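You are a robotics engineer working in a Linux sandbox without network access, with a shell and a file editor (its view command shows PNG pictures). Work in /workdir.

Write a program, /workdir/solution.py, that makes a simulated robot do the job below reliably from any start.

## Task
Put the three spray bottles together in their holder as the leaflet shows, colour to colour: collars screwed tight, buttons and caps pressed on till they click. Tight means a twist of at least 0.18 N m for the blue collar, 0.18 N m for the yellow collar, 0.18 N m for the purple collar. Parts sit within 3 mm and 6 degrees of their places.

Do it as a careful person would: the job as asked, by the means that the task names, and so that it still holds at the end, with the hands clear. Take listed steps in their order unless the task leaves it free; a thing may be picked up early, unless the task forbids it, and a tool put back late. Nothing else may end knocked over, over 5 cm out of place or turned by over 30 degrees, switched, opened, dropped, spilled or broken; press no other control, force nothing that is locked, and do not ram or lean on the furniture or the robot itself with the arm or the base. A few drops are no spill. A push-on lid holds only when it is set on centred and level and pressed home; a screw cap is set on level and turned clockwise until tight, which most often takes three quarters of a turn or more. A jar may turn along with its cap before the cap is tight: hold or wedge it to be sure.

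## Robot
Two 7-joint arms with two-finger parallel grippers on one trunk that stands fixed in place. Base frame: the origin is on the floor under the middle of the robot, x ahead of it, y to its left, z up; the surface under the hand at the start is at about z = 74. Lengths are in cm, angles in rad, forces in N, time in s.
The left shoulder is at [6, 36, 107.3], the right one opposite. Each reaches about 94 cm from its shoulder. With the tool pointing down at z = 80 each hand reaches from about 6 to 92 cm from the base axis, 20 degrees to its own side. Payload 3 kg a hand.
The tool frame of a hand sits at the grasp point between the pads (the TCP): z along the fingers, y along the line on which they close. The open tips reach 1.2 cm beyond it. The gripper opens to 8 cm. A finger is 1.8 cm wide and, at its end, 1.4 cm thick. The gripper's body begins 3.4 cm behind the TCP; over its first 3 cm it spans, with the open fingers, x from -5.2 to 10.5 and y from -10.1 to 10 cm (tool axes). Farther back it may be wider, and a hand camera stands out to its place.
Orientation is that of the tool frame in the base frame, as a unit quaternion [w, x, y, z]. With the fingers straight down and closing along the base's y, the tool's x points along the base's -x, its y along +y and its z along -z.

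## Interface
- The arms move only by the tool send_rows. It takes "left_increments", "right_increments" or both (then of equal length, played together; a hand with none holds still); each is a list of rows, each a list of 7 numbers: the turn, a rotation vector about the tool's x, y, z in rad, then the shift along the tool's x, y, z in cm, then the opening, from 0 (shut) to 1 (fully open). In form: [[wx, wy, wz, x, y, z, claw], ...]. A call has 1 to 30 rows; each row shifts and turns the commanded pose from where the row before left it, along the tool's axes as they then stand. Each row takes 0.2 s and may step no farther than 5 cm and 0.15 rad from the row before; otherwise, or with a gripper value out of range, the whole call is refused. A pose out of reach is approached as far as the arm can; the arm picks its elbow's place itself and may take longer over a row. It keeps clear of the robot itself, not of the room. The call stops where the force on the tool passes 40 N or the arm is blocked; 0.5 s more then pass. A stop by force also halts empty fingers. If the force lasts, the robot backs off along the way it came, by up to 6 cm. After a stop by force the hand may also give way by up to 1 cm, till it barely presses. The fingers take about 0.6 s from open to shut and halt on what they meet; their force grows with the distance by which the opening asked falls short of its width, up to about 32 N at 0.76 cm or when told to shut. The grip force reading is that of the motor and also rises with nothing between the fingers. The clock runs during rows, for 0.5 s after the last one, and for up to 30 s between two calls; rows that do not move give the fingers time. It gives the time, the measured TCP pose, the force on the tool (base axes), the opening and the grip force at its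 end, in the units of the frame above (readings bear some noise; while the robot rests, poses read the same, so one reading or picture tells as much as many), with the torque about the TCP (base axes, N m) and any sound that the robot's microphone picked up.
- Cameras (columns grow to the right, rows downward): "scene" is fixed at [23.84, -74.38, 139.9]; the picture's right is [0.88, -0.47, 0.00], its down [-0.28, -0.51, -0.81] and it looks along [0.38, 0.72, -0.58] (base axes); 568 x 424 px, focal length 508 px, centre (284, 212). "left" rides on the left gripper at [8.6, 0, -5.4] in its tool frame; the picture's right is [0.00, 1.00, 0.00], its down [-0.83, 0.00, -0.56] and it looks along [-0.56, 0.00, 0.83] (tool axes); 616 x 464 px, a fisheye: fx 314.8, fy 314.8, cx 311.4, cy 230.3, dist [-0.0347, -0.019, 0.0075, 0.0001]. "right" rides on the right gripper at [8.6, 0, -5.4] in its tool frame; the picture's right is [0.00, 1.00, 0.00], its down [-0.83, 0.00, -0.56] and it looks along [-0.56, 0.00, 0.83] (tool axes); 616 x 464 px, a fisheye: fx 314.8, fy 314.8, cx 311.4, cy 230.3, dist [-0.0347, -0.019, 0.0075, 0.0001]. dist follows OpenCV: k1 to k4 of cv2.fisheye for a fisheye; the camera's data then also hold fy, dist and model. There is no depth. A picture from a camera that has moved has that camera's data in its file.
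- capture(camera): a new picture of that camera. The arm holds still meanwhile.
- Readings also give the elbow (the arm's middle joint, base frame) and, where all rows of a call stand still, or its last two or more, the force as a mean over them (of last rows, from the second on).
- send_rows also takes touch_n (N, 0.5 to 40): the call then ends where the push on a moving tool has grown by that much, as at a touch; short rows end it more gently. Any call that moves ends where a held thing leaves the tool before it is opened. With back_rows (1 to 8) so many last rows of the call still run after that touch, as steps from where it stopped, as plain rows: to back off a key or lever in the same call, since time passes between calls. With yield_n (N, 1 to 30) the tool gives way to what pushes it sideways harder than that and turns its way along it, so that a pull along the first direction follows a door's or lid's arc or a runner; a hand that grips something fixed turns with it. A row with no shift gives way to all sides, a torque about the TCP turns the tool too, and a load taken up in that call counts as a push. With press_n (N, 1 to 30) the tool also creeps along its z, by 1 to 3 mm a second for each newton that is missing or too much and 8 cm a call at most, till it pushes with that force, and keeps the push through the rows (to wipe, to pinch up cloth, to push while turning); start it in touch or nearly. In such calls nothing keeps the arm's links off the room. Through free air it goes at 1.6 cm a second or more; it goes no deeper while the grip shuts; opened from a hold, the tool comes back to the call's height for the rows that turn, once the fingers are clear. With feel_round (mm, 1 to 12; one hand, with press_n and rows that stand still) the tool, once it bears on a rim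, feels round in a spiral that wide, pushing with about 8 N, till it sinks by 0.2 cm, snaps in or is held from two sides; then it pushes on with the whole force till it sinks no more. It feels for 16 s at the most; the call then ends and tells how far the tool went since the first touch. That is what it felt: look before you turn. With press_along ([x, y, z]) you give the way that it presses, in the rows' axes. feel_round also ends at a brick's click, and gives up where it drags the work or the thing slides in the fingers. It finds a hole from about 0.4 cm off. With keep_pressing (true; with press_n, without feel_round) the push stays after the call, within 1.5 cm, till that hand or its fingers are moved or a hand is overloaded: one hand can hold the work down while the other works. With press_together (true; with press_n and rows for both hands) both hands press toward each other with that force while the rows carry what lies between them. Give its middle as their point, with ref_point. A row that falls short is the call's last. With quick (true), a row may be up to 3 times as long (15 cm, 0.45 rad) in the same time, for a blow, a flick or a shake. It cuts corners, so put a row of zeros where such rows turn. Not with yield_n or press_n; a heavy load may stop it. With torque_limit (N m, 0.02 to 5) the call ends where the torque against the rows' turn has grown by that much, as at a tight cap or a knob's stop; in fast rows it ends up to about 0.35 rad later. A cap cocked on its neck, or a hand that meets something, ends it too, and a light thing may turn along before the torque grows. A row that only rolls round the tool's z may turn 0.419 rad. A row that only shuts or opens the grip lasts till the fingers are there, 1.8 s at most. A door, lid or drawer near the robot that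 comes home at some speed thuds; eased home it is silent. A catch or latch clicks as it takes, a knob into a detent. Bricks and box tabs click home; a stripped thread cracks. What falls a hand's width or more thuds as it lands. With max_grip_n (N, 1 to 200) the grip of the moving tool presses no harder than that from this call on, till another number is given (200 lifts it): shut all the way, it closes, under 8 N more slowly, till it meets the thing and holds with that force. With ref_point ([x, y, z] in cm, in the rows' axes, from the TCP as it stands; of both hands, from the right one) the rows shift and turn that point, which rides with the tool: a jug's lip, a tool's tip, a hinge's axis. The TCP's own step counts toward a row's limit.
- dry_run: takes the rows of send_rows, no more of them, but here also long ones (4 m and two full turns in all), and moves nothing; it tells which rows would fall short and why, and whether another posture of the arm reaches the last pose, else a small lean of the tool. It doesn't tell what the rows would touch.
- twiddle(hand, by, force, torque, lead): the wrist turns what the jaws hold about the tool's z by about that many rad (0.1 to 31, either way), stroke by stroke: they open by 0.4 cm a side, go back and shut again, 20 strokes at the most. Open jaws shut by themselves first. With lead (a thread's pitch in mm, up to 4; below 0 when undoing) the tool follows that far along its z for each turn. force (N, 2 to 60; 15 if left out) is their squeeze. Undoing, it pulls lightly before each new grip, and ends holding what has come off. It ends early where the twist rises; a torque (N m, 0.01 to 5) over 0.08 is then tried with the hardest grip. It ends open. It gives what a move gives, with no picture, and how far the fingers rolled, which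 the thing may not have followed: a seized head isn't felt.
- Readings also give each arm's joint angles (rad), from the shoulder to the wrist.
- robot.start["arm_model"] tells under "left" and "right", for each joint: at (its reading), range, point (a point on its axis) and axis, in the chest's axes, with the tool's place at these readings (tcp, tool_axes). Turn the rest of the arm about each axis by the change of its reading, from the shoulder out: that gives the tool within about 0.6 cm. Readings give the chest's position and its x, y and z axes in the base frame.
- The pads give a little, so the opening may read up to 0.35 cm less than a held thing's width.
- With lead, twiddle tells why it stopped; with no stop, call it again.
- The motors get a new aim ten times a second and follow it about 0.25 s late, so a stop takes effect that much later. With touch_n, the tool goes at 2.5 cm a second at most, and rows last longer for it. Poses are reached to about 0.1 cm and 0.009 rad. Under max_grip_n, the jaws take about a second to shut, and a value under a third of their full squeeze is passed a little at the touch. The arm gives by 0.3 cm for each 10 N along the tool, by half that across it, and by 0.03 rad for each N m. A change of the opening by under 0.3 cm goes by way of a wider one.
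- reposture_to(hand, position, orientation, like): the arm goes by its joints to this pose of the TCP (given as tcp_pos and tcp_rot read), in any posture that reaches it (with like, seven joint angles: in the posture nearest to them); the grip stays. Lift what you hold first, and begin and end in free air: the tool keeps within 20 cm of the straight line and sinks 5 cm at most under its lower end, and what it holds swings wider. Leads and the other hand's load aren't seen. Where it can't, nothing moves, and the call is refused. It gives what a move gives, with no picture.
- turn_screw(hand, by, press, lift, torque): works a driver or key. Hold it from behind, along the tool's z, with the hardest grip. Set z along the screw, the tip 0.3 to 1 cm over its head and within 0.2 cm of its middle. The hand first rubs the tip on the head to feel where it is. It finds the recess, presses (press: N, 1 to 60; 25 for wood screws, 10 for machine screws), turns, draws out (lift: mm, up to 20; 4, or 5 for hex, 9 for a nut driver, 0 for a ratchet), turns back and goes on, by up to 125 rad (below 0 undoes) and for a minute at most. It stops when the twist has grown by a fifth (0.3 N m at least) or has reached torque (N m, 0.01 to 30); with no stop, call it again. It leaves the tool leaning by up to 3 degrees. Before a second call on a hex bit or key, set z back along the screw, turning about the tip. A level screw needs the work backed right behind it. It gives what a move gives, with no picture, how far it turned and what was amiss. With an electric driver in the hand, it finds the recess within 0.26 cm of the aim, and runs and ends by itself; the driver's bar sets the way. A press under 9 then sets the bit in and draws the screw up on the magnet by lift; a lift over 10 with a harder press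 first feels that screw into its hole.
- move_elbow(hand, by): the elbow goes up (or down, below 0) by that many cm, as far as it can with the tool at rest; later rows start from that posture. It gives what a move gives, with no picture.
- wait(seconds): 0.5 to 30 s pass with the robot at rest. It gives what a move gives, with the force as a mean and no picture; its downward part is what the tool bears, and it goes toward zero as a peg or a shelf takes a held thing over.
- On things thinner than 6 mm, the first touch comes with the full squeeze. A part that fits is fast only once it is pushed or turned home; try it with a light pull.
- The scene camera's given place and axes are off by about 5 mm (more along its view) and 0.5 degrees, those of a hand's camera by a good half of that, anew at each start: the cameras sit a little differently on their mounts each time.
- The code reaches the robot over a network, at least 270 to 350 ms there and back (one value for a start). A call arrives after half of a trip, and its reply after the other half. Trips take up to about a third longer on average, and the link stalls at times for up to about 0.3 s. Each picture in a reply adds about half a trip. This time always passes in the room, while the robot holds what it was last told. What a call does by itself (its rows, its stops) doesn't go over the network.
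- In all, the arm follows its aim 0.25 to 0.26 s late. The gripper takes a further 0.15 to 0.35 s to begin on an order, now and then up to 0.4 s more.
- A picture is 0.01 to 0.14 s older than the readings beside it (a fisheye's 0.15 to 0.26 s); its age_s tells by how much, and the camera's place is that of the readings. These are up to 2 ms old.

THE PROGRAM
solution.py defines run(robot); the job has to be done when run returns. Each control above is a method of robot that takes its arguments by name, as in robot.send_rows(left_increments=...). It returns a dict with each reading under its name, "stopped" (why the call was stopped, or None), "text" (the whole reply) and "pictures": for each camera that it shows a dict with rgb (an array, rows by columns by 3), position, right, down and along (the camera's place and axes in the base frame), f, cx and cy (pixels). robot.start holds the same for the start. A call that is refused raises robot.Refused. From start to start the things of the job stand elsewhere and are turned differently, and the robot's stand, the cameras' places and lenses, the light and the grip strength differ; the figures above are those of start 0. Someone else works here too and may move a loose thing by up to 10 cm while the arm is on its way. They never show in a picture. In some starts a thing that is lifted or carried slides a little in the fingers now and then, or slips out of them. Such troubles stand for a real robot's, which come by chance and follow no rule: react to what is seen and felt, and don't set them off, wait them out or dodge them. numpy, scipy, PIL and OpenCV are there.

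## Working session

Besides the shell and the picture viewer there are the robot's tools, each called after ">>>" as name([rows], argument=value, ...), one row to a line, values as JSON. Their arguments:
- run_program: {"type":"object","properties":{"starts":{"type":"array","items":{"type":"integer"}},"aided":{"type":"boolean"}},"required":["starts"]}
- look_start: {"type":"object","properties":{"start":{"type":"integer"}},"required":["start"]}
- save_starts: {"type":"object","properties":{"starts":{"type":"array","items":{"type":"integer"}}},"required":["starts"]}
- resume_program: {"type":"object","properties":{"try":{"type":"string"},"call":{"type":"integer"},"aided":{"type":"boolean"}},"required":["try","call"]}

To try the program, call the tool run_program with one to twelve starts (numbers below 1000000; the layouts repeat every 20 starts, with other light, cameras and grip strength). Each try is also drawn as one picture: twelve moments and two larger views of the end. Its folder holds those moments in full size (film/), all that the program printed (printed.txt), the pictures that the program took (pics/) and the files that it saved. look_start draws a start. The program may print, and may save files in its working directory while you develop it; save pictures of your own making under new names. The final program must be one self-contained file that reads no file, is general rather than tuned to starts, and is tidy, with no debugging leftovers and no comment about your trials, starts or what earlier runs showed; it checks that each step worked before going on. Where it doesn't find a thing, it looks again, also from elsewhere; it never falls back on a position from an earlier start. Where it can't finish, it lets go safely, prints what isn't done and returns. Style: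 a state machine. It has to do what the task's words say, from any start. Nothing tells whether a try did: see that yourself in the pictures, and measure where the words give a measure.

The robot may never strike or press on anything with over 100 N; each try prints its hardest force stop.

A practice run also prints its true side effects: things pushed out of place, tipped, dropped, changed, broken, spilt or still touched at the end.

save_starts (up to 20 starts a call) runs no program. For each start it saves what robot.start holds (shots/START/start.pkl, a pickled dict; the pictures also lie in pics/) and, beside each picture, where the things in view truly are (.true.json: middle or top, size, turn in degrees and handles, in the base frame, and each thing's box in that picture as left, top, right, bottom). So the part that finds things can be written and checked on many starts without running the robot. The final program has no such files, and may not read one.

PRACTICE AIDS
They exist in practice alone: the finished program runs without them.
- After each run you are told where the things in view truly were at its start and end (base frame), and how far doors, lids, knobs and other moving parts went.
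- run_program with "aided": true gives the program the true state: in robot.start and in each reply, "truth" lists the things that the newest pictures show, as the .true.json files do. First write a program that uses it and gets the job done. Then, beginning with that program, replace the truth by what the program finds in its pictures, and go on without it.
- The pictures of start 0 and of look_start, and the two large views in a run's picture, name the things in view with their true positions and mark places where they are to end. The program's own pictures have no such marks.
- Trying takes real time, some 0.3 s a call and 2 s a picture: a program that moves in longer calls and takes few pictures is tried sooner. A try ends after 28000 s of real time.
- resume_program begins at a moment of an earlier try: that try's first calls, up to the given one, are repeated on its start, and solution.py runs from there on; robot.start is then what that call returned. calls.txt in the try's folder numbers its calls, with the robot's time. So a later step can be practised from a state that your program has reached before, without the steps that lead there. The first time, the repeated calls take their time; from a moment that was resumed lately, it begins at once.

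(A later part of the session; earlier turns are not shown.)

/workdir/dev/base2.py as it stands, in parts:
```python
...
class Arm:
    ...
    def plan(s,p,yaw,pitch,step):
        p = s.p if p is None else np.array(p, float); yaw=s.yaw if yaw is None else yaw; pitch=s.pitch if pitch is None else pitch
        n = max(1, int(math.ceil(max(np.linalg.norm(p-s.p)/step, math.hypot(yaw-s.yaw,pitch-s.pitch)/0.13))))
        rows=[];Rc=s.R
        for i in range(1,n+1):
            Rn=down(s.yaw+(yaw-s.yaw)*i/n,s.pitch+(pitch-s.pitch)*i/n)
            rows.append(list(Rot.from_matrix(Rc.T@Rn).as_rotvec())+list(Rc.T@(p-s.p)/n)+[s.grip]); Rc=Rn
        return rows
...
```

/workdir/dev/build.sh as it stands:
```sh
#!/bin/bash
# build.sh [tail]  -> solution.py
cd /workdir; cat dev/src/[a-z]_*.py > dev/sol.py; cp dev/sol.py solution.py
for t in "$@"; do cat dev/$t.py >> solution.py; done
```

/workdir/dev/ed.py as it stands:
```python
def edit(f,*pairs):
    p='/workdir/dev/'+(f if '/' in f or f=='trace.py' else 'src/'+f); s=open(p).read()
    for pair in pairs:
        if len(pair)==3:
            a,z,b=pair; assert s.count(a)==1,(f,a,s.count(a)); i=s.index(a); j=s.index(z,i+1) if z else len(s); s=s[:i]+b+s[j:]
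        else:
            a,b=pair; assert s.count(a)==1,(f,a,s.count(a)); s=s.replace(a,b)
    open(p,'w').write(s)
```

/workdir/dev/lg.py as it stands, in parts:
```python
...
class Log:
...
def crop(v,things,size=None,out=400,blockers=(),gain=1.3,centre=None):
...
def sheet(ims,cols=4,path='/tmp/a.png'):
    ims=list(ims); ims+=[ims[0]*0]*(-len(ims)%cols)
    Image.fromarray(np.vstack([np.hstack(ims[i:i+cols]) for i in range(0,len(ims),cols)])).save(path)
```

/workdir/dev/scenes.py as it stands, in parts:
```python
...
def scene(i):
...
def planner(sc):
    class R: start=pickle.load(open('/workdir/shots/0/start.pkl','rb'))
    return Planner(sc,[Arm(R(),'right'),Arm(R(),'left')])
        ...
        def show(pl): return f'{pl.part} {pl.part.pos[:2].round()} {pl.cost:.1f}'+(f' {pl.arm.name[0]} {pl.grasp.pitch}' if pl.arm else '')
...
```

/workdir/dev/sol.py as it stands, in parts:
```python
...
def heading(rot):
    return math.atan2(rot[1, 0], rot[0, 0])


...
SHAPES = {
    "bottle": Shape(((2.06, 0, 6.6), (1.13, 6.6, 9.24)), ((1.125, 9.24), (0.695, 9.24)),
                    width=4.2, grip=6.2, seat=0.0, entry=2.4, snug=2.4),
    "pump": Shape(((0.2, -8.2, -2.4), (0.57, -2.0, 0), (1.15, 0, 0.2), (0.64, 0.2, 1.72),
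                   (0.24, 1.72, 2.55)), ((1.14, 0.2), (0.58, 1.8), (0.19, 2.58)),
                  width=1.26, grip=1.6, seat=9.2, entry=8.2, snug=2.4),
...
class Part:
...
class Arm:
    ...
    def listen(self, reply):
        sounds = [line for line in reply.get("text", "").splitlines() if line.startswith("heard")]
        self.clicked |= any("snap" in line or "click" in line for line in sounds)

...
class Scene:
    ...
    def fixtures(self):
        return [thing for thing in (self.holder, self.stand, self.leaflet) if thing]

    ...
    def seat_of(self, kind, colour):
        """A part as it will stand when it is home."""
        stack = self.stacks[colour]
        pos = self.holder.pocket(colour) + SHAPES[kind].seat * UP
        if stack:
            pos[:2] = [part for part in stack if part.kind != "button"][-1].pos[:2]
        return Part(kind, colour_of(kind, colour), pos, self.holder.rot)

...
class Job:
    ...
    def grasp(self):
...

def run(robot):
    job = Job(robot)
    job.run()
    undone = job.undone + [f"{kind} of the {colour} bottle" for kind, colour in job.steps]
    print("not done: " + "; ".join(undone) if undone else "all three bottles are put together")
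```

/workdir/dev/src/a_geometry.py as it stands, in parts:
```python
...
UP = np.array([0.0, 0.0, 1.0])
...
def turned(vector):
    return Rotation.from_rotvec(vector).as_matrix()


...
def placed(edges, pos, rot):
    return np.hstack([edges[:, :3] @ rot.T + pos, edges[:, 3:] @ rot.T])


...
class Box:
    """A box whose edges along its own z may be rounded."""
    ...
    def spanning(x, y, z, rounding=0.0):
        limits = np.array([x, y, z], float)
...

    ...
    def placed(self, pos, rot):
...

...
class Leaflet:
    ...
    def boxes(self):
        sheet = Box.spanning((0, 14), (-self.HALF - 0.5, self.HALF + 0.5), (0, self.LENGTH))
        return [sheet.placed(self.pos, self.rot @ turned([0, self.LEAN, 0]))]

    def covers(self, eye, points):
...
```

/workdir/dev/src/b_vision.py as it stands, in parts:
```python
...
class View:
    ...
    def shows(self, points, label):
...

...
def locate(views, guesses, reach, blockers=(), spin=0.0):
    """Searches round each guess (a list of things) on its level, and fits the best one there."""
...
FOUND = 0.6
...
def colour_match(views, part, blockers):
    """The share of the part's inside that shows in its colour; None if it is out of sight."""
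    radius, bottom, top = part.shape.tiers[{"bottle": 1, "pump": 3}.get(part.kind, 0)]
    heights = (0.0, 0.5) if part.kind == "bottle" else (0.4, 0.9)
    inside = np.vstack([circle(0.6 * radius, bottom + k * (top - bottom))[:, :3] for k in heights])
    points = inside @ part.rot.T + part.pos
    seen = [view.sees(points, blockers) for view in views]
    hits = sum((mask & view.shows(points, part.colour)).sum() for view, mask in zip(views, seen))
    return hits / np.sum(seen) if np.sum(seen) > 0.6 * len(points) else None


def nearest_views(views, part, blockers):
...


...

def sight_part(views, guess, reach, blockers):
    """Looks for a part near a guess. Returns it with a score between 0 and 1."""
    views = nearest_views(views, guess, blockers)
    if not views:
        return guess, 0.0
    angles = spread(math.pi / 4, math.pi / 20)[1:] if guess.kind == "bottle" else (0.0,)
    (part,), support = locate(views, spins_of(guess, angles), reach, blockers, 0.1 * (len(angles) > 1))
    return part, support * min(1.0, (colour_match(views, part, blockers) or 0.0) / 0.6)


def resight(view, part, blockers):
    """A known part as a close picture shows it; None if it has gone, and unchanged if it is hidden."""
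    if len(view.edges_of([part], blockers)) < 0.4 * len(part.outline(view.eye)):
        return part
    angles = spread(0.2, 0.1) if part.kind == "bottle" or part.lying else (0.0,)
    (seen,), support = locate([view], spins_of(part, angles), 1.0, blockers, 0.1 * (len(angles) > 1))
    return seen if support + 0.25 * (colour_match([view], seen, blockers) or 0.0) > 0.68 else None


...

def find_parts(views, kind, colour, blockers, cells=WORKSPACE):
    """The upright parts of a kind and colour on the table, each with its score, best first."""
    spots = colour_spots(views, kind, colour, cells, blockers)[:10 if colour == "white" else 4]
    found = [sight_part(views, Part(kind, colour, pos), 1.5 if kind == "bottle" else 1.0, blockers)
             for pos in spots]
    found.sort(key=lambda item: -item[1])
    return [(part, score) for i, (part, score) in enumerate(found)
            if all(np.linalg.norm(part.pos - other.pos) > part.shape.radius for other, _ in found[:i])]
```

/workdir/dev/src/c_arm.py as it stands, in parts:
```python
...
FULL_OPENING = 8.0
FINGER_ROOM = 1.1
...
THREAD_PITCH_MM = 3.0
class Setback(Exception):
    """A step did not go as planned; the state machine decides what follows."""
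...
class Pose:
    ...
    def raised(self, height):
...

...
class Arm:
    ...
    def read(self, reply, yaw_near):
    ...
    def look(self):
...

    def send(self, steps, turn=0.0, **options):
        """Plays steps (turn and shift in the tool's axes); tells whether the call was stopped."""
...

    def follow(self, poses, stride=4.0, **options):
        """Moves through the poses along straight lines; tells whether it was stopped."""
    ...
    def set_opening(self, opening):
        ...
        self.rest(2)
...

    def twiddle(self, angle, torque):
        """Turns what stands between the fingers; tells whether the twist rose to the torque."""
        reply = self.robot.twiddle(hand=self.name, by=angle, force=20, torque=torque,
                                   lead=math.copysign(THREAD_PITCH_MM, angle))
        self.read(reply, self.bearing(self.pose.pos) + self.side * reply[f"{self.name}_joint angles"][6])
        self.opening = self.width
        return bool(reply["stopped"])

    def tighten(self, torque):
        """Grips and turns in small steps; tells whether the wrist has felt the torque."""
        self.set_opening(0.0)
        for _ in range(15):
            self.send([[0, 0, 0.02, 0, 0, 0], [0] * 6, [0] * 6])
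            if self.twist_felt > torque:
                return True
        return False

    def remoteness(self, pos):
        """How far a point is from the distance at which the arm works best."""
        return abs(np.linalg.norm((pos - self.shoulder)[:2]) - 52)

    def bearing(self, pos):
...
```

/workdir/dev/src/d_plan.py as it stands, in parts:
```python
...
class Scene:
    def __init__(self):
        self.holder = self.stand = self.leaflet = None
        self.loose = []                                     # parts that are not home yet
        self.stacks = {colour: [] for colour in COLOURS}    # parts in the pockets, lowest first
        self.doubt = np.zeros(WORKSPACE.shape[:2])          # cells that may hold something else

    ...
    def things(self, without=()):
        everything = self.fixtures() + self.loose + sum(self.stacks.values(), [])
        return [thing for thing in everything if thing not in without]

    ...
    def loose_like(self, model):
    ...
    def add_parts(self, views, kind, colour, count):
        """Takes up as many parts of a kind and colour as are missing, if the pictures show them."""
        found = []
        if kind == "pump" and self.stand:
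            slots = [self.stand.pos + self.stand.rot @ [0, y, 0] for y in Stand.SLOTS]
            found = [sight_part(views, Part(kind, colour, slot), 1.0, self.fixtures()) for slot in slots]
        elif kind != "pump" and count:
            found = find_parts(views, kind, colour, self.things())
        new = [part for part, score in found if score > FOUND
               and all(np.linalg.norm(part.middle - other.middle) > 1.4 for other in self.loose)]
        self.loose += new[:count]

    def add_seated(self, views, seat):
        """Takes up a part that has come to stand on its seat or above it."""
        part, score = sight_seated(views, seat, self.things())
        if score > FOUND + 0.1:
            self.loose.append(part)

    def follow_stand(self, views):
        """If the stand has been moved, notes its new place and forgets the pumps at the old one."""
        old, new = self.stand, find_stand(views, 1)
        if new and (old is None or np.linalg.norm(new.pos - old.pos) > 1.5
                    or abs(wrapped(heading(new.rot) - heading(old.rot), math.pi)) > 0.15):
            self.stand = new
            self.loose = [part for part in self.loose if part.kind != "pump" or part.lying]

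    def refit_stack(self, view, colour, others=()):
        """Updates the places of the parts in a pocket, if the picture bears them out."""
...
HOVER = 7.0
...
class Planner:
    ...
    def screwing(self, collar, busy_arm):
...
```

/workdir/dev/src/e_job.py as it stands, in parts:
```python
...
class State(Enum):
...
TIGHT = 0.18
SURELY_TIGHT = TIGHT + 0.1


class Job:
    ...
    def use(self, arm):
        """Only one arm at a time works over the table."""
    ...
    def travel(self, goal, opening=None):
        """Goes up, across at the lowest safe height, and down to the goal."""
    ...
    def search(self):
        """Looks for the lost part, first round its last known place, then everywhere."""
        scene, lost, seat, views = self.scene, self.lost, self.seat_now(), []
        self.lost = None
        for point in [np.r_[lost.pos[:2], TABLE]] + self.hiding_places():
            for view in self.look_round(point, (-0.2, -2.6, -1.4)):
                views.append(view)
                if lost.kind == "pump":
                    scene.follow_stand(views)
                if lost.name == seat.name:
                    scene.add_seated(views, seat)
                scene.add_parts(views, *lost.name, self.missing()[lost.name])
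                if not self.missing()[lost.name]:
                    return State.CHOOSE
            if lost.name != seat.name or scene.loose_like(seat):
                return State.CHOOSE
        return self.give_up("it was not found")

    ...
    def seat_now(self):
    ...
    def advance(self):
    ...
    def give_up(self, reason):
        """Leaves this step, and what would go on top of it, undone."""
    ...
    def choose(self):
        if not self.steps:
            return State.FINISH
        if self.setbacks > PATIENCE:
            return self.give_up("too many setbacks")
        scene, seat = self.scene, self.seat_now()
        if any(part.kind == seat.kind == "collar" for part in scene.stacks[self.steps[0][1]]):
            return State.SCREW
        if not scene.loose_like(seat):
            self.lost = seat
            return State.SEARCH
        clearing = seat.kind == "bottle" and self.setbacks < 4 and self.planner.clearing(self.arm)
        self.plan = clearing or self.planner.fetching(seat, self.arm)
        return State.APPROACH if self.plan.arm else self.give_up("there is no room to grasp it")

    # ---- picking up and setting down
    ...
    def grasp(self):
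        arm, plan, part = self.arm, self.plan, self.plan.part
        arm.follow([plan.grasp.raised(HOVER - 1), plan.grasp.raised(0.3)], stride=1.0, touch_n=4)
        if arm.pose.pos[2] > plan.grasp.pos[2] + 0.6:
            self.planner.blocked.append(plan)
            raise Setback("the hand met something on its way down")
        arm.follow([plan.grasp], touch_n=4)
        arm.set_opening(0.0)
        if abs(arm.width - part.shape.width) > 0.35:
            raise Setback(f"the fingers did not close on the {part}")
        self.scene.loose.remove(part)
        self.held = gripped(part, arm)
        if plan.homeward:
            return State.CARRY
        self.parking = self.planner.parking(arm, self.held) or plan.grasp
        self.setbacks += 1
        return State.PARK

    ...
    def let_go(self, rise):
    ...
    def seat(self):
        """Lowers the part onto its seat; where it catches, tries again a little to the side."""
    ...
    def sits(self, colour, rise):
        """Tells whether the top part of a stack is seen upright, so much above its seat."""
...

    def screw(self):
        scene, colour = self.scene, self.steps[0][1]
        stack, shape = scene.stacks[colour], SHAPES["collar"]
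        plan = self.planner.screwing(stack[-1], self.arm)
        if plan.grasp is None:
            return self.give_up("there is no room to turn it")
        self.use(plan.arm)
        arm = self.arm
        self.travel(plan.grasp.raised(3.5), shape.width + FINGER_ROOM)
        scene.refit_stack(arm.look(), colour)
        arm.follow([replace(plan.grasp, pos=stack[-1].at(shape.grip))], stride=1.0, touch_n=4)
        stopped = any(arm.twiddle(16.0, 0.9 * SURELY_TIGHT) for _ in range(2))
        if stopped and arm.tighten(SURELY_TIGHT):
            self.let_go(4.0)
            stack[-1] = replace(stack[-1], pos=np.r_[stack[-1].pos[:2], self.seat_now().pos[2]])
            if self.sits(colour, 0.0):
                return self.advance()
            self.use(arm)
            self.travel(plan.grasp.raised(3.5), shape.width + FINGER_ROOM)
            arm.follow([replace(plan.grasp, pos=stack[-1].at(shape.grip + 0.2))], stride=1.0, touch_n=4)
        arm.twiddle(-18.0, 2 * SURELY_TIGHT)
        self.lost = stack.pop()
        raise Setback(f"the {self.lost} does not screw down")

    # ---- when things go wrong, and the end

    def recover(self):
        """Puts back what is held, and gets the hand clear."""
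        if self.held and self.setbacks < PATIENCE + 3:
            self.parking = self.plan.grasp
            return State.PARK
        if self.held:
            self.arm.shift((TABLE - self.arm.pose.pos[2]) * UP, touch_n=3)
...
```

```bash
cd /workdir; python3 - <<'EOF'
import sys; sys.path.insert(0,'/workdir/dev')
from ed import edit
edit('trace.py',
("('robot', 'arms', 'arm', 'views', 'plan', 'tried')}","('robot', 'arms', 'arm', 'views', 'plan', 'planner', 'parking')}\n    d['part'] = job.plan.part if job.plan else None"),
("pic = r['pictures'][self.name]; _CALLS[0] += 1","pic = r['pictures'][self.name]; _CALLS[0] += 1; self.listen(r)\n    if 'heard' in r['text']: _say('   HEARD IN LOOK', [l for l in r['text'].split('\\n') if 'heard' in l])"),
("    if r.get('truth') and job.part and _JOB[1] not in ('map', 'search'):\n        ts = [t for t in r['truth'] if job.part.kind in","    if r.get('truth') and job.plan and job.plan.part and _JOB[1] != 'map':\n        ts = [t for t in r['truth'] if (job.lost or job.plan.part).kind in"),
("and 'peg' not in t['name']:","and any(k in t['name'] for k in SHAPES):"),
("_wrap('resight'","_calib = ",'''_wrap('sight_seat', lambda s, a, r: f'{r.pos} err {(r.pos - a[1].pos)}')
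def _wrapc(cls, name, show):
    f = getattr(cls, name)
    def g(self, *a, **k):
        r = f(self, *a, **k); _say('  ', name, show(self, a, r)); return r
    setattr(cls, name, g)
def _plan(s, a, r): return r and f'{r.part} {r.part and r.part.pos} cost {r.cost:.2f} ' + (f'{r.arm.name} yaw {r.grasp.yaw:.2f} pitch {r.grasp.pitch} home {r.homeward} at {r.grasp.pos}' if r.arm else '')
_wrapc(Planner, 'fetching', _plan); _wrapc(Planner, 'clearing', _plan); _wrapc(Planner, 'screwing', _plan)
_wrapc(Planner, 'parking', lambda s, a, r: r and f'{r.pos} yaw {r.yaw:.2f} pitch {r.pitch:.2f}')
_FIT = [None]
_fit = fit
def fit(*a, **k):
    r = _fit(*a, **k); _FIT.append(r); del _FIT[:-12]; return r
_wrapc(Scene, 'top_sits', lambda s, a, r: f'{r} {_FIT[-1][0][0]} rise {_FIT[-1][0][0].pos[2] - s.seat_of(_FIT[-1][0][0].kind, a[1]).pos[2]:.2f} tilt {_FIT[-1][0][0].tilt:.3f} sup {_FIT[-1][1]:.2f}')
_resight = resight
def resight(v, p, b):
    _FIT[:] = []; r = _resight(v, p, b); _say('   resight', r and f'{r.pos} off {r.pos - p.pos} tilt {r.tilt:.2f}', 'sup', [round(f[1], 2) for f in _FIT]); return r
_held = locate_held
def locate_held(v, p, b):
    _FIT[:] = []; r = _held(v, p, b)
    _say('   held', r[0].pos, f'tilt {r[0].tilt:.3f} off {r[0].pos - p.pos}', 'SLID' if r[1] else '', 'sup', [round(f[1], 2) for f in _FIT], f'dz {_FIT[1][0][0].pos[2] - p.pos[2]:.2f}'); return r
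_seated = sight_seated
def sight_seated(*a):
    r = _seated(*a); _say(f'   seated {r[0].pos} {r[1]:.2f}'); return r
'''),
("_sight = sight_part","_print = ",""),
("def run(robot):",None,'''_run = run
def run(robot):
    try:
        _run(robot)
    except Exception:
        _say(_tb.format_exc()); raise
    finally:
        _pickle.dump(_LOG, open('log.pkl', 'wb'))
'''))
EOF
dev/build.sh trace; cd /tmp && python3 -c "import sys; sys.path.insert(0,'/workdir'); import solution"; python3 -m pyflakes /workdir/dev/sol.py 2>&1 | head
```

```text
python3.13: No module named pyflakes
```

>>> run_program(starts=[7,0], aided=true)

```text
start 7: the program ran to its end; ended at 750 s after 305 calls; force stops 0; side effects: none; picture: runs/019_start7/film.png
truly, at the start (base frame, cm): blue bottle middle [58.4, 17.3, 78.6], turned -176.0 degrees; spray pump middle [61.0, -34.8, 80.9], turned -88.0 degrees; yellow bottle middle [47.2, 9.7, 78.6], turned 9.0 degrees; spray pump middle [61.1, -40.3, 80.9], turned -88.0 degrees; purple bottle middle [59.3, -8.3, 78.6], turned 172.0 degrees; spray pump middle [61.3, -45.8, 80.9], turned -88.0 degrees; blue collar middle [30.5, -16.0, 75.1], turned -163.0 degrees; spray button middle [53.4, -14.8, 74.7], turned 115.0 degrees; blue cap middle [32.7, -23.7, 75.8], turned -132.0 degrees; yellow collar middle [27.5, -7.6, 75.1], turned 80.0 degrees; spray button middle [38.4, -18.6, 74.7], turned 124.0 degrees; yellow cap middle [44.6, -31.7, 75.8], turned 162.0 degrees; purple collar middle [33.1, 1.8, 75.1], turned 13.0 degrees; spray button middle [68.0, -47.7, 74.7], turned -81.0 degrees; purple cap middle [39.6, -44.4, 75.8], turned 151.0 degrees; pump stand middle [61.1, -40.3, 78.8], turned -88.0 degrees
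truly, at the end (base frame, cm): blue bottle middle [43.9, -3.6, 79.4], turned 180.0 degrees; spray pump middle [43.8, -12.1, 81.2], turned -59.0 degrees; yellow bottle middle [43.8, -12.0, 79.4], turned -2.0 degrees; purple bottle middle [43.8, -20.5, 79.4], turned 178.0 degrees; spray pump middle [43.8, -20.5, 81.2], turned -63.0 degrees; blue collar middle [43.9, -3.6, 83.9], turned -175.0 degrees; spray button middle [43.8, -12.1, 86.6], turned -154.0 degrees; blue cap middle [43.9, -3.6, 86.4], turned -87.0 degrees; yellow collar middle [43.8, -12.0, 83.9], turned 154.0 degrees; yellow cap middle [43.8, -12.0, 86.4], turned 162.0 degrees; purple collar middle [43.8, -20.5, 83.9], turned -7.0 degrees; purple cap middle [39.6, -44.4, 75.8], turned 151.0 degrees; peg stand middle [53.8, 56.0, 77.4], turned -90.0 degrees; pump stand middle [61.1, -40.3, 78.8], turned -88.0 degrees
not done: button of the purple bottle: there is no room to grasp it; cap of the purple bottle

start 0: the program ran to its end; ended at 967 s after 383 calls; force stops 0; side effects: none; picture: runs/019_start0/film.png
truly, at the start (base frame, cm): blue bottle middle [52.2, 20.0, 78.6], turned 66.0 degrees; spray pump middle [71.9, -32.8, 80.9], turned -73.0 degrees; yellow bottle middle [58.6, 29.8, 78.6], turned 132.0 degrees; spray pump middle [73.6, -38.1, 80.9], turned -73.0 degrees; purple bottle middle [43.8, 25.2, 78.6], turned 65.0 degrees; spray pump middle [75.2, -43.3, 80.9], turned -73.0 degrees; blue collar middle [70.6, -2.6, 75.1], turned 99.0 degrees; spray button middle [64.0, -32.3, 74.7], turned 20.0 degrees; blue cap middle [50.4, -30.2, 75.8], turned -54.0 degrees; yellow collar middle [64.8, 4.1, 75.1], turned -8.0 degrees; spray button middle [63.1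, -27.4, 74.7], turned -64.0 degrees; yellow cap middle [67.8, -12.7, 75.8], turned 120.0 degrees; purple collar middle [43.1, 3.7, 75.1], turned 144.0 degrees; spray button middle [43.8, -11.8, 74.7], turned 168.0 degrees; purple cap middle [78.6, -22.8, 75.8], turned -3.0 degrees; pump stand middle [73.6, -38.1, 78.8], turned -73.0 degrees
truly, at the end (base frame, cm): blue bottle middle [58.9, 1.4, 79.4], turned 0.0 degrees; yellow bottle middle [58.8, -7.0, 79.4], turned 89.0 degrees; spray pump middle [58.8, -7.0, 81.2], turned -47.0 degrees; purple bottle middle [58.8, -15.5, 79.4], turned 1.0 degrees; spray pump middle [58.8, -15.5, 81.2], turned -46.0 degrees; blue collar middle [58.9, 1.4, 83.9], turned 7.0 degrees; spray button middle [64.0, -32.3, 74.7], turned 20.0 degrees; blue cap middle [58.9, 1.4, 86.4], turned -31.0 degrees; yellow collar middle [58.8, -7.0, 83.9], turned 103.0 degrees; spray button middle [58.8, -7.0, 86.6], turned -126.0 degrees; yellow cap middle [58.8, -7.0, 86.4], turned -27.0 degrees; purple collar middle [58.8, -15.5, 84.2], turned 137.0 degrees; spray button middle [58.9, 1.5, 86.6], turned 68.0 degrees; purple cap middle [78.6, -22.8, 75.8], turned -3.0 degrees; peg stand middle [68.8, 61.0, 77.4], turned -90.0 degrees; pump stand middle [73.6, -38.1, 78.8], turned -72.0 degrees
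screw: the purple collar does not screw down
grasp: the hand met something on its way down
not done: collar of the purple bottle: it was not found; button of the purple bottle; cap of the purple bottle
```

```bash
cd /workdir; grep -n "clearing\|fetching\|parking\|calib\|find white" runs/019_start7/trace.txt | cut -c1-190; echo; grep -n "^SCREW \[('collar', 'purple')" -A50 runs/019_start0/trace.txt | cut -c1-200 | head -75
```

```text
31:   calib 8 [ 0.05 -0.01 -0.46] [-6.45 -1.99  6.06] [ 43.83 -12.    77.19] -0.0019 0.98
42:   calib 8 [0.23 0.28 0.89] [0.08 2.62 2.95] [ 43.87 -12.01  77.19] -0.0011 0.99
50:   find white button [ 53.46 -14.82] 0.88 [ 38.41 -18.61] 0.84 [84.61  6.41] 0.73 [84.55 65.2 ] 0.53 [42.59 52.41] 0.52
55:   clearing button [ 38.41 -18.61  74.  ] cost 2.33 left yaw -0.00 pitch 0.0 home False at [ 38.41 -18.61  75.4 ]
66:   parking [45.   26.   75.36] yaw -0.64 pitch 0.00
78:   find white button [45.18 26.  ] 0.78 [38.06 52.56] 0.51 [22.17 11.17] 0.46 [21.31 -6.06] 0.41 [43.12  2.97] 0.33
80:   clearing None
81:   fetching blue bottle [58.49 17.3  74.  ] cost 0.07 left yaw 0.07 pitch 0.0 home True at [58.49 17.3  80.2 ]
108:   clearing None
109:   fetching yellow bottle [47.24  9.6  74.  ] cost 0.36 right yaw 1.73 pitch 0.0 home True at [47.24  9.6  80.2 ]
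139:   clearing None
140:   fetching purple bottle [59.29 -8.35 74.  ] cost 0.07 right yaw 1.44 pitch 0.0 home True at [59.29 -8.35 80.2 ]
168:   fetching pump [ 61.16 -40.31  83.7 ] cost 2.90 right yaw 0.23 pitch 0.0 home True at [ 61.16 -40.31  85.3 ]
197:   fetching pump [ 60.98 -34.82  83.7 ] cost 2.90 right yaw 0.23 pitch 0.0 home True at [ 60.98 -34.82  85.3 ]
226:   fetching pump [ 61.33 -45.81  83.7 ] cost 2.90 right yaw 0.03 pitch 0.0 home True at [ 61.33 -45.81  85.3 ]
254:   fetching blue collar [ 30.51 -16.    74.  ] cost 0.32 left yaw -0.98 pitch 0.0 home True at [ 30.51 -16.    75.5 ]
307:   fetching yellow collar [27.54 -7.62 74.  ] cost 0.10 left yaw -2.75 pitch 0.0 home True at [27.54 -7.62 75.5 ]
351:   fetching purple collar [33.18  1.85 74.  ] cost 0.00 left yaw -1.18 pitch 0.0 home True at [33.18  1.85 75.5 ]
397:   fetching button [45.18 26.   74.  ] cost 0.02 left yaw -0.59 pitch 0.0 home True at [45.18 26.   75.4 ]
426:   fetching button [ 53.46 -14.82  74.  ] cost 0.11 left yaw -2.75 pitch 0.0 home True at [ 53.46 -14.82  75.4 ]
453:   fetching button [84.61  6.41 74.  ] cost inf 
455:   fetching blue cap [ 32.77 -23.7   74.  ] cost 0.05 left yaw -1.96 pitch 0.0 home True at [ 32.77 -23.7   76.6 ]
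482:   fetching yellow cap [ 44.62 -31.68  74.  ] cost 0.32 right yaw 0.78 pitch 0.0 home True at [ 44.62 -31.68  76.6 ]

365:SCREW [('collar', 'purple')] cpu 38
366-   screwing purple collar [ 58.85 -15.46  83.4 ] cost 0.00 left yaw -0.98 pitch 0.0 home True at [ 58.85 -15.46  84.9 ]
367-   l220 t=570.5 n=1 p=[ 58.79 -15.58  91.07] y=-1.18 pt=-0.01 w=4.49 f=[-0.6 -0.7  0. ] mz=0.0 q35=0.2,-0.2
368-   l221 t=572.0 n=3 p=[ 58.97 -15.64  88.37] y=-0.98 pt=-0.01 w=4.49 f=[ 0.  -0.2  0.9] mz=0.01 q35=0.2,-0.2
369-   look #58 call 222 TRUE [58.8, -15.4, 84.5] foot 83.4 yaw -126.0 tilt 0
370-   l223 t=574.9 n=4 p=[ 58.97 -15.5   84.8 ] y=-0.98 pt=0.00 w=4.49 f=[-0.8 -0.4 -0.6] mz=-0.03 q35=0.2,-0.2 touch_n=4
371-   twiddle 224 t=627.9 p=[ 58.88 -15.53  84.33] y=-3.45 w=5.25 fingers rolled: 12.078 strokes: 6 stopped: the twist at the wrist rose to the torque asked for
372-   l225 t=629.6 n=2 p=[ 58.89 -15.53  84.33] y=-3.45 pt=0.00 w=3.4 f=[ 0.3 -0.3 -0.3] mz=-0.01 q35=0.6,-0.6
373-   l226 t=631.0 n=3 p=[ 58.89 -15.53  84.33] y=-3.47 pt=0.00 w=3.4 f=[ 0.1  0.2 -0.4] mz=0.01 q35=0.6,-0.6
374-   l227 t=632.5 n=3 p=[ 58.89 -15.53  84.33] y=-3.49 pt=0.00 w=3.4 f=[ 1.1 -0.6 -0.6] mz=-0.02 q35=0.6,-0.6
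375-   l228 t=633.9 n=3 p=[ 58.9  -15.53  84.33] y=-3.50 pt=0.00 w=3.4 f=[ 0.1  0.  -0.4] mz=0.23 q35=0.6,-0.6
376-   l229 t=636.1 n=3 p=[ 58.83 -15.5   84.36] y=-3.52 pt=0.00 w=3.4 f=[ 0.5 -1.5 -0.9] mz=0.25 q35=0.6,-0.6
377-   l230 t=637.5 n=3 p=[ 58.84 -15.5   84.38] y=-3.54 pt=0.00 w=3.4 f=[ 0.4 -0.9  0.7] mz=0.24 q35=0.6,-0.6
378-   l231 t=639.7 n=3 p=[ 58.86 -15.53  84.39] y=-3.56 pt=0.00 w=3.4 f=[0.  1.  2.1] mz=0.19 q35=0.6,-0.6
379-   l232 t=641.2 n=3 p=[ 58.86 -15.53  84.36] y=-3.58 pt=0.00 w=3.4 f=[0.4 0.6 2.5] mz=0.26 q35=0.6,-0.6
380-   l233 t=642.6 n=3 p=[ 58.76 -15.51  84.36] y=-3.60 pt=0.00 w=3.4 f=[ 1.7  0.8 -0.7] mz=0.28 q35=0.6,-0.6
381-   l234 t=644.1 n=3 p=[ 58.76 -15.52  84.35] y=-3.62 pt=0.00 w=3.4 f=[1.3 0.3 2.4] mz=0.26 q35=0.6,-0.6
382-   l235 t=645.5 n=3 p=[ 58.77 -15.51  84.34] y=-3.64 pt=0.00 w=3.4 f=[0.3 0.7 2.5] mz=0.25 q35=0.6,-0.6
383-   l236 t=647.0 n=3 p=[ 58.76 -15.5   84.34] y=-3.66 pt=-0.00 w=3.38 f=[0.3 1.2 0.1] mz=0.17 q35=0.6,-0.6
384-   l237 t=648.6 n=3 p=[ 58.84 -15.54  84.32] y=-3.68 pt=-0.00 w=3.36 f=[-0.7  0.3  1. ] mz=0.18 q35=0.6,-0.6
385-   l238 t=650.0 n=3 p=[ 58.85 -15.54  84.32] y=-3.70 pt=0.00 w=3.35 f=[-0.5  0.2  1.1] mz=0.18 q35=0.6,-0.6
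386-   l239 t=651.5 n=3 p=[ 58.85 -15.54  84.32] y=-3.73 pt=0.00 w=3.35 f=[ 0.8 -0.4  0.7] mz=0.09 q35=0.6,-0.6
387-   l240 t=652.9 n=3 p=[ 58.87 -15.52  84.32] y=-3.75 pt=0.00 w=3.35 f=[ 0.8 -0.5  0.6] mz=0.1 q35=0.6,-0.6
388-   twiddle 241 t=663.4 p=[ 58.75 -15.54  85.12] y=1.13 w=3.37 fingers rolled: -4.887 strokes: 2 stopped: it has come off its thread and is still held
389-!! screw: the purple collar does not screw down
390-RECOVER [('collar', 'purple')] cpu 38
391-   l242 t=665.0 n=2 p=[ 58.76 -15.54  85.13] y=1.13 pt=0.00 w=4.45 f=[0.  0.9 0.1] mz=-0.02 q35=-0.2,0.2
392-   l243 t=666.7 n=4 p=[ 58.73 -15.36  92.19] y=1.13 pt=0.00 w=4.45 f=[ 0.2  0.  -0.2] mz=0.0 q35=-0.2,0.2
393-SEARCH [('collar', 'purple')] cpu 38
394-   l244 t=668.4 n=4 p=[ 59.01 -15.57 106.01] y=1.13 pt=0.00 w=4.45 f=[ 0.2 -1.  -1.1] mz=0.0 q35=-0.2,0.1
395-   l245 t=673.4 n=21 p=[ 41.44  48.15 106.13] y=0.01 pt=0.00 w=7.93 f=[ 0.4  0.  -0.6] mz=0.02 q35=-0.8,-0.5
396-   r246 t=677.5 n=16 p=[ 57.54 -16.32  93.25] y=0.57 pt=0.30 w=8.02 f=[-0.1 -0.7  1.2] mz=-0.01 q35=0.2,-0.1
397-   look #59 call 247 TRUE [58.8, -15.5, 84.2] foot 83.0 yaw 137.0 tilt 0
398-   seated [ 58.84 -15.41  82.8 ] 0.00
399-   find purple collar
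400-   r248 t=683.0 n=21 p=[ 60.34 -15.74  93.13] y=2.97 pt=0.31 w=8.02 f=[ 0.  -0.2  0.1] mz=0.0 q35=0.4,-0.5
401-   look #60 call 249 TRUE [58.8, -15.5, 84.2] foot 83.0 yaw 137.0 tilt 0
402-   seated [ 58.84 -15.41  82.8 ] 0.00
403-   find purple collar [ 53.66 -15.33] 0.06
404-   r250 t=687.3 n=13 p=[ 59.08 -16.88  93.12] y=1.77 pt=0.30 w=8.02 f=[-0.3  0.1  0.3] mz=0.04 q35=0.2,-0.5
405-   look #61 call 251 TRUE [58.8, -15.5, 84.2] foot 83.0 yaw 137.0 tilt 0
406-   seated [ 58.84 -15.41  82.8 ] 0.00
407-   find purple collar [ 54.12 -13.93] 0.02
408-   r252 t=692.2 n=17 p=[ 77.32 -36.3   93.11] y=0.20 pt=0.30 w=8.02 f=[-0.3 -0.9  0.7] mz=0.01 q35=-0.0,-0.0
409-   look #62 call 253 TRUE [58.8, -15.5, 84.2] foot 83.0 yaw 137.0 tilt 0
410-   seated [ 58.84 -15.41  82.8 ] 0.00
411-   find purple collar [ 64.91 -14.03] 0.04 [ 54.11 -13.93] 0.01
412-   r254 t=698.1 n=21 p=[ 79.98 -37.09  93.12] y=2.60 pt=0.30 w=8.02 f=[ 0.3 -1.2 -0.9] mz=0.0 q35=0.3,-0.5
413-   look #63 call 255 TRUE [58.8, -15.5, 84.2] foot 83.0 yaw 137.0 tilt 0
414-   seated [ 58.84 -15.41  82.8 ] 0.00
415-   find purple collar [ 64.91 -14.03] 0.04 [ 54.11 -13.93] 0.01
```

```bash
cd /workdir; grep -n -B14 -A22 "met something" runs/019_start0/trace.txt | cut -c1-200; cat > /tmp/t6.py <<'EOF'
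import sys; sys.path.insert(0,'/workdir/dev')
from lg import *
L=Log('019_start7'); sc=L[20].scene; print(sc.leaflet.pos,heading(sc.leaflet.rot))
p=Part('button','white',np.array([84.61,6.41,74])); V=[L[i] for i in range(16)]
vs=nearest_views(V,p,sc.fixtures()); print([v.n for v in vs])
q=Part('button','white',np.array([68,-47.7,74])); ws=nearest_views(V,q,sc.fixtures()); print([v.n for v in ws])
sheet([crop(v,[p],size=80,out=300) for v in vs[:3]]+[crop(v,[q],size=80,out=300) for v in ws[:3]],3)
EOF
python3 /tmp/t6.py
```

```text
594-RELEASE [('cap', 'blue')] cpu 57
595-   r353 t=917.8 n=2 p=[58.94  1.51 87.15] y=0.79 pt=0.01 w=4.07 f=[0.2 0.3 0.3] mz=-0.03 q35=0.3,-0.2
596-   r354 t=919.2 n=3 p=[59.    1.27 90.32] y=0.78 pt=0.01 w=4.07 f=[-0.8 -0.5 -1.1] mz=0.01 q35=0.3,-0.2
597-   look #97 call 355 TRUE [58.9, 1.4, 86.4] foot 84.5 yaw -31.0 tilt 0
598-   top_sits True blue cap rise -0.03 tilt 0.025 sup 0.88
599-CHOOSE [('cap', 'yellow')] cpu 58
600-   fetching yellow cap [ 67.74 -12.71  74.  ] cost 0.14 right yaw 2.75 pitch 0.0 home True at [ 67.74 -12.71  76.6 ]
601-APPROACH [('cap', 'yellow')] cpu 58
602-   r356 t=921.0 n=1 p=[58.94  1.26 92.5 ] y=0.78 pt=0.00 w=4.07 f=[ 0.9 -1.  -0.2] mz=-0.01 q35=0.3,-0.2
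603-   r357 t=925.6 n=19 p=[ 67.82 -12.47  83.31] y=2.75 pt=0.00 w=4.17 f=[-0.2  0.8  0.4] mz=0.01 q35=0.5,-0.5
604-   look #98 call 358 TRUE [67.8, -12.7, 75.8] foot 74.0 yaw 120.0 tilt 0
605-   resight [ 67.74 -12.76  74.  ] off [-0.   -0.05  0.  ] tilt 0.00 sup [0.95]
606-GRASP [('cap', 'yellow')] cpu 58
607-   r359 t=929.6 n=7 p=[ 67.64 -12.86  77.22] y=2.75 pt=-0.01 w=4.17 f=[-0.3  0.3 -0.2] mz=-0.04 q35=0.4,-0.5 touch_n=4
608:!! grasp: the hand met something on its way down
609-RECOVER [('cap', 'yellow')] cpu 58
610-   r360 t=931.3 n=2 p=[ 67.66 -12.9   77.22] y=2.75 pt=-0.01 w=5.29 f=[0.4 0.  0.2] mz=0.01 q35=0.4,-0.5
611-   r361 t=932.9 n=4 p=[ 67.47 -12.91  84.21] y=2.75 pt=-0.00 w=5.29 f=[ 0.3 -0.5 -0.4] mz=-0.01 q35=0.5,-0.4
612-CHOOSE [('cap', 'yellow')] cpu 58
613-   fetching yellow cap [ 67.74 -12.76  74.  ] cost 0.18 right yaw 3.34 pitch 0.0 home True at [ 67.74 -12.76  76.6 ]
614-APPROACH [('cap', 'yellow')] cpu 58
615-   r362 t=935.0 n=6 p=[ 67.97 -12.76  83.57] y=3.34 pt=-0.00 w=4.15 f=[ 0.   0.3 -0.1] mz=-0.01 q35=0.6,-0.6
616-   look #99 call 363 TRUE [67.8, -12.7, 75.8] foot 74.0 yaw 120.0 tilt 0
617-   resight [ 67.77 -12.79  74.  ] off [ 0.03 -0.03  0.  ] tilt 0.00 sup [0.88]
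618-GRASP [('cap', 'yellow')] cpu 58
619-   r364 t=939.1 n=7 p=[ 67.61 -12.65  76.8 ] y=3.34 pt=0.00 w=4.15 f=[-1.   0.1 -0.4] mz=-0.02 q35=0.5,-0.6 touch_n=4
620-   r365 t=940.2 n=1 p=[ 67.81 -12.77  76.64] y=3.34 pt=0.00 w=4.15 f=[-0.2  0.2  0.4] mz=0.02 q35=0.5,-0.6 touch_n=4
621-   r366 t=942.3 n=2 p=[ 67.85 -12.79  76.65] y=3.34 pt=0.00 w=3.03 f=[-1.1 -0.1 -0.5] mz=-0.02 q35=0.5,-0.6
622-CARRY [('cap', 'yellow')] cpu 58
623-   r367 t=944.2 n=5 p=[ 68.   -12.56  93.8 ] y=3.34 pt=-0.00 w=3.03 f=[ 0.  -0.5 -1.5] mz=-0.01 q35=0.7,-0.4
624-   r368 t=949.2 n=21 p=[58.46 -7.24 92.26] y=0.79 pt=-0.00 w=3.03 f=[ 0.   0.4 -0.1] mz=0.01 q35=0.3,-0.2
625-SEAT [('cap', 'yellow')] cpu 58
626-   look #100 call 369 TRUE [58.5, -7.2, 91.5] foot 89.6 yaw -27.0 tilt 0 DIN [-0.03  0.05 -0.12]
627-   held [58.53 -7.21 89.58] tilt 0.002 off [0.01 0.04 0.01]  sup [0.91, 0.89] dz 0.02
628-   sight_seat [58.8  -7.04 84.5 ] err [ 0.27  0.17 -5.08]
629-   r370 t=952.8 n=6 p=[58.71 -7.04 87.98] y=0.79 pt=-0.00 w=3.03 f=[-0.6 -0.2 -0.2] mz=-0.03 q35=0.3,-0.2 touch_n=4
630-   look #101 call 371 TRUE [58.8, -7.0, 87.2] foot 85.4 yaw -27.0 tilt 0 DIN [-0.02  0.02 -0.07]
[ 68.  -15.5  74. ] 0.05
[7]
[]
```

View /tmp/a.png

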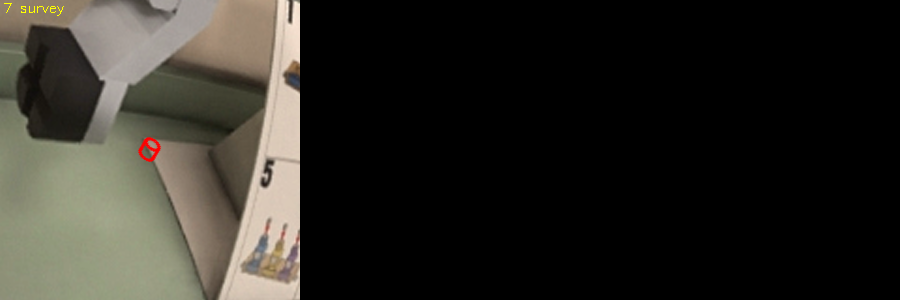

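```bash
cd /workdir; python3 - <<'EOF'
import sys; sys.path.insert(0,'/workdir/dev')
from ed import edit
edit('a_geometry.py',
('''        return [sheet.placed(self.pos, self.rot @ turned([0, self.LEAN, 0]))]
''','''        foot = Box.spanning((0, 18), (-self.HALF - 0.5, self.HALF + 0.5), (0, 0.5))
        return [sheet.placed(self.pos, self.rot @ turned([0, self.LEAN, 0])), foot.placed(self.pos, self.rot)]
'''))
edit('b_vision.py',
('''    return part, support * min(1.0, (colour_match(views, part, blockers) or 0.0) / 0.6)


def resight''','''    return part, support * credit(views, part, blockers)


def resight'''),
('''def sight_part(''','''def credit(views, part, blockers):
    """How far a fit can be trusted, by the part's colour and by how large it shows."""
    pixels = sum(2 * part.shape.radius * view.focal / np.linalg.norm(view.eye - part.pos) for view in views)
    return min(1.0, colour_match(views, part, blockers) / 0.6) * min(1.0, pixels / 20)


def sight_part('''),
('(colour_match([view], seen, blockers) or 0.0)','colour_match([view], seen, blockers)'),
('''in its colour; None if it is out of sight."""''','''in its colour."""'''),
('if np.sum(seen) > 0.6 * len(points) else None','if np.sum(seen) > 0.6 * len(points) else 0.0'),
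('def sight_seated','def find_parts','''def sight_seated(views, seat, stack, blockers):
    """Looks for a part on its seat or right above it. Returns it with a score between 0 and 1."""
    views = nearest_views(views, seat, blockers)
    if not views:
        return seat, 0.0
    guesses = [[replace(seat, pos=seat.pos + rise * UP)] for rise in np.arange(0, seat.shape.snug + 0.3, 0.1)]
    found, _ = locate(views, guesses, 0.15, blockers + stack)
    (part,), support = fit(views, found, (0.1, 0.1, 0.1, 0.02, 0.02, 0), blockers + stack)
    return part, support * credit(views, part, blockers)


'''))
edit('d_plan.py',
('''    def add_seated(self, views, seat):''','    def follow_stand','''    def add_seated(self, views, kind, colour):
        """Takes up a part that has come to stand on its seat or above it."""
        stack = self.stacks[colour]
        part, score = sight_seated(views, self.seat_of(kind, colour), stack, self.things(without=stack))
        if score > FOUND + 0.1:
            self.loose.append(part)

'''),
('''        self.stacks = {''','''        self.strays = []                                    # what looks like a part but can't be grasped
        self.stacks = {'''),
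('self.fixtures() + self.loose + sum','self.fixtures() + self.loose + self.strays + sum'),
('for other in self.loose)]\n        self.loose +=','for other in self.loose + self.strays)]\n        self.loose +='))
edit('c_arm.py',
('    def twiddle(','    def remoteness','''    def twiddle(self, angle, torque):
        """Turns what stands between the fingers; tells how far, and whether something stopped it."""
        reply = self.robot.twiddle(hand=self.name, by=angle, force=20, torque=torque,
                                   lead=math.copysign(THREAD_PITCH_MM, angle))
        self.read(reply, self.bearing(self.pose.pos) + self.side * reply[f"{self.name}_joint angles"][6])
        self.opening = min(self.width, FULL_OPENING)
        return abs(reply["fingers rolled"]), bool(reply["stopped"])

    def tighten(self, torque):
        """Grips and turns in small steps; tells whether the wrist has felt the torque beyond doubt."""
        self.set_opening(0.0)
        felt = []
        for _ in range(25):
            self.send([[0, 0, 0.02, 0, 0, 0], [0] * 6, [0] * 6])
            felt.insert(0, self.twist_felt)
            if any(np.mean(felt[:n]) > torque + 0.09 / math.sqrt(n) for n in range(1, len(felt) + 1)):
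                return True
        return False

'''))
edit('e_job.py',
('SURELY_TIGHT = TIGHT + 0.1\n',''),
('scene.add_seated(views, seat)','scene.add_seated(views, *self.steps[0])'),
('''        return State.APPROACH if self.plan.arm else self.give_up("there is no room to grasp it")
''','''        if self.plan.arm:
            return State.APPROACH
        print(f"there is no room to grasp the {seat}")
        scene.strays += scene.loose_like(seat)
        scene.loose = [part for part in scene.loose if part not in scene.strays]
        return State.CHOOSE
'''),
('self.give_up("it was not found")','self.give_up("none was found that could be grasped")'),
('''        arm.follow([plan.grasp.raised(HOVER - 1), plan.grasp.raised(0.3)], stride=1.0, touch_n=4)
        if arm.pose''','''        stopped = arm.follow([plan.grasp.raised(HOVER - 1), plan.grasp.raised(0.3)], stride=1.0, touch_n=4)
        if stopped and arm.pose'''),
('    def screw(self):','    # ---- when things go wrong','''    def reach_collar(self, plan, height):
        """Puts the open fingers round the collar, which rests at a height above its seat."""
        arm, shape = self.arm, plan.part.shape
        pos = self.scene.stacks[self.steps[0][1]][-1].pos
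        grasp = replace(plan.grasp, pos=np.r_[pos[:2], self.seat_now().pos[2] + height + shape.grip])
        arm.set_opening(shape.width + FINGER_ROOM)
        arm.follow([replace(grasp, pos=arm.pose.pos)])
        arm.follow([grasp], stride=1.0, touch_n=4)

    def hover_over_collar(self, plan):
        self.use(plan.arm)
        self.travel(plan.grasp.raised(3.5), plan.part.shape.width + FINGER_ROOM)
        self.scene.refit_stack(plan.arm.look(), self.steps[0][1])

    def screw(self):
        """Runs the collar down, feels that it is tight and sees that it is low; else undoes it."""
        colour, thread = self.steps[0][1], SHAPES["collar"].thread
        stack = self.scene.stacks[colour]
        plan = self.planner.screwing(stack[-1], self.arm)
        if plan.grasp is None:
            return self.give_up("there is no room to turn it")
        self.hover_over_collar(plan)
        arm, wound, tight = plan.arm, 0.0, False
        for height in (thread, 0.1, 0.1):
            if not tight:
                self.reach_collar(plan, height)
                angle, stopped = arm.twiddle(16.0, TIGHT + 0.07)
                wound += angle
                if stopped:
                    self.reach_collar(plan, 0.1)
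                    tight = arm.tighten(TIGHT)
        self.let_go(4.0)
        stack[-1] = replace(stack[-1], pos=np.r_[stack[-1].pos[:2], self.seat_now().pos[2]])
        if tight and self.sits(colour, 0.0):
            return self.advance()
        self.hover_over_collar(plan)
        left = min(wound, 14.0) + 2.0
        while left > 0.5:
            self.reach_collar(plan, thread * max(0.0, 1 - left / 16))
            left -= max(1.0, arm.twiddle(-left, 3 * TIGHT)[0])
        self.lost = stack.pop()
        raise Setback(f"the {self.lost} does not screw down")

'''))
EOF
dev/build.sh trace
```

```text
(no output)
```

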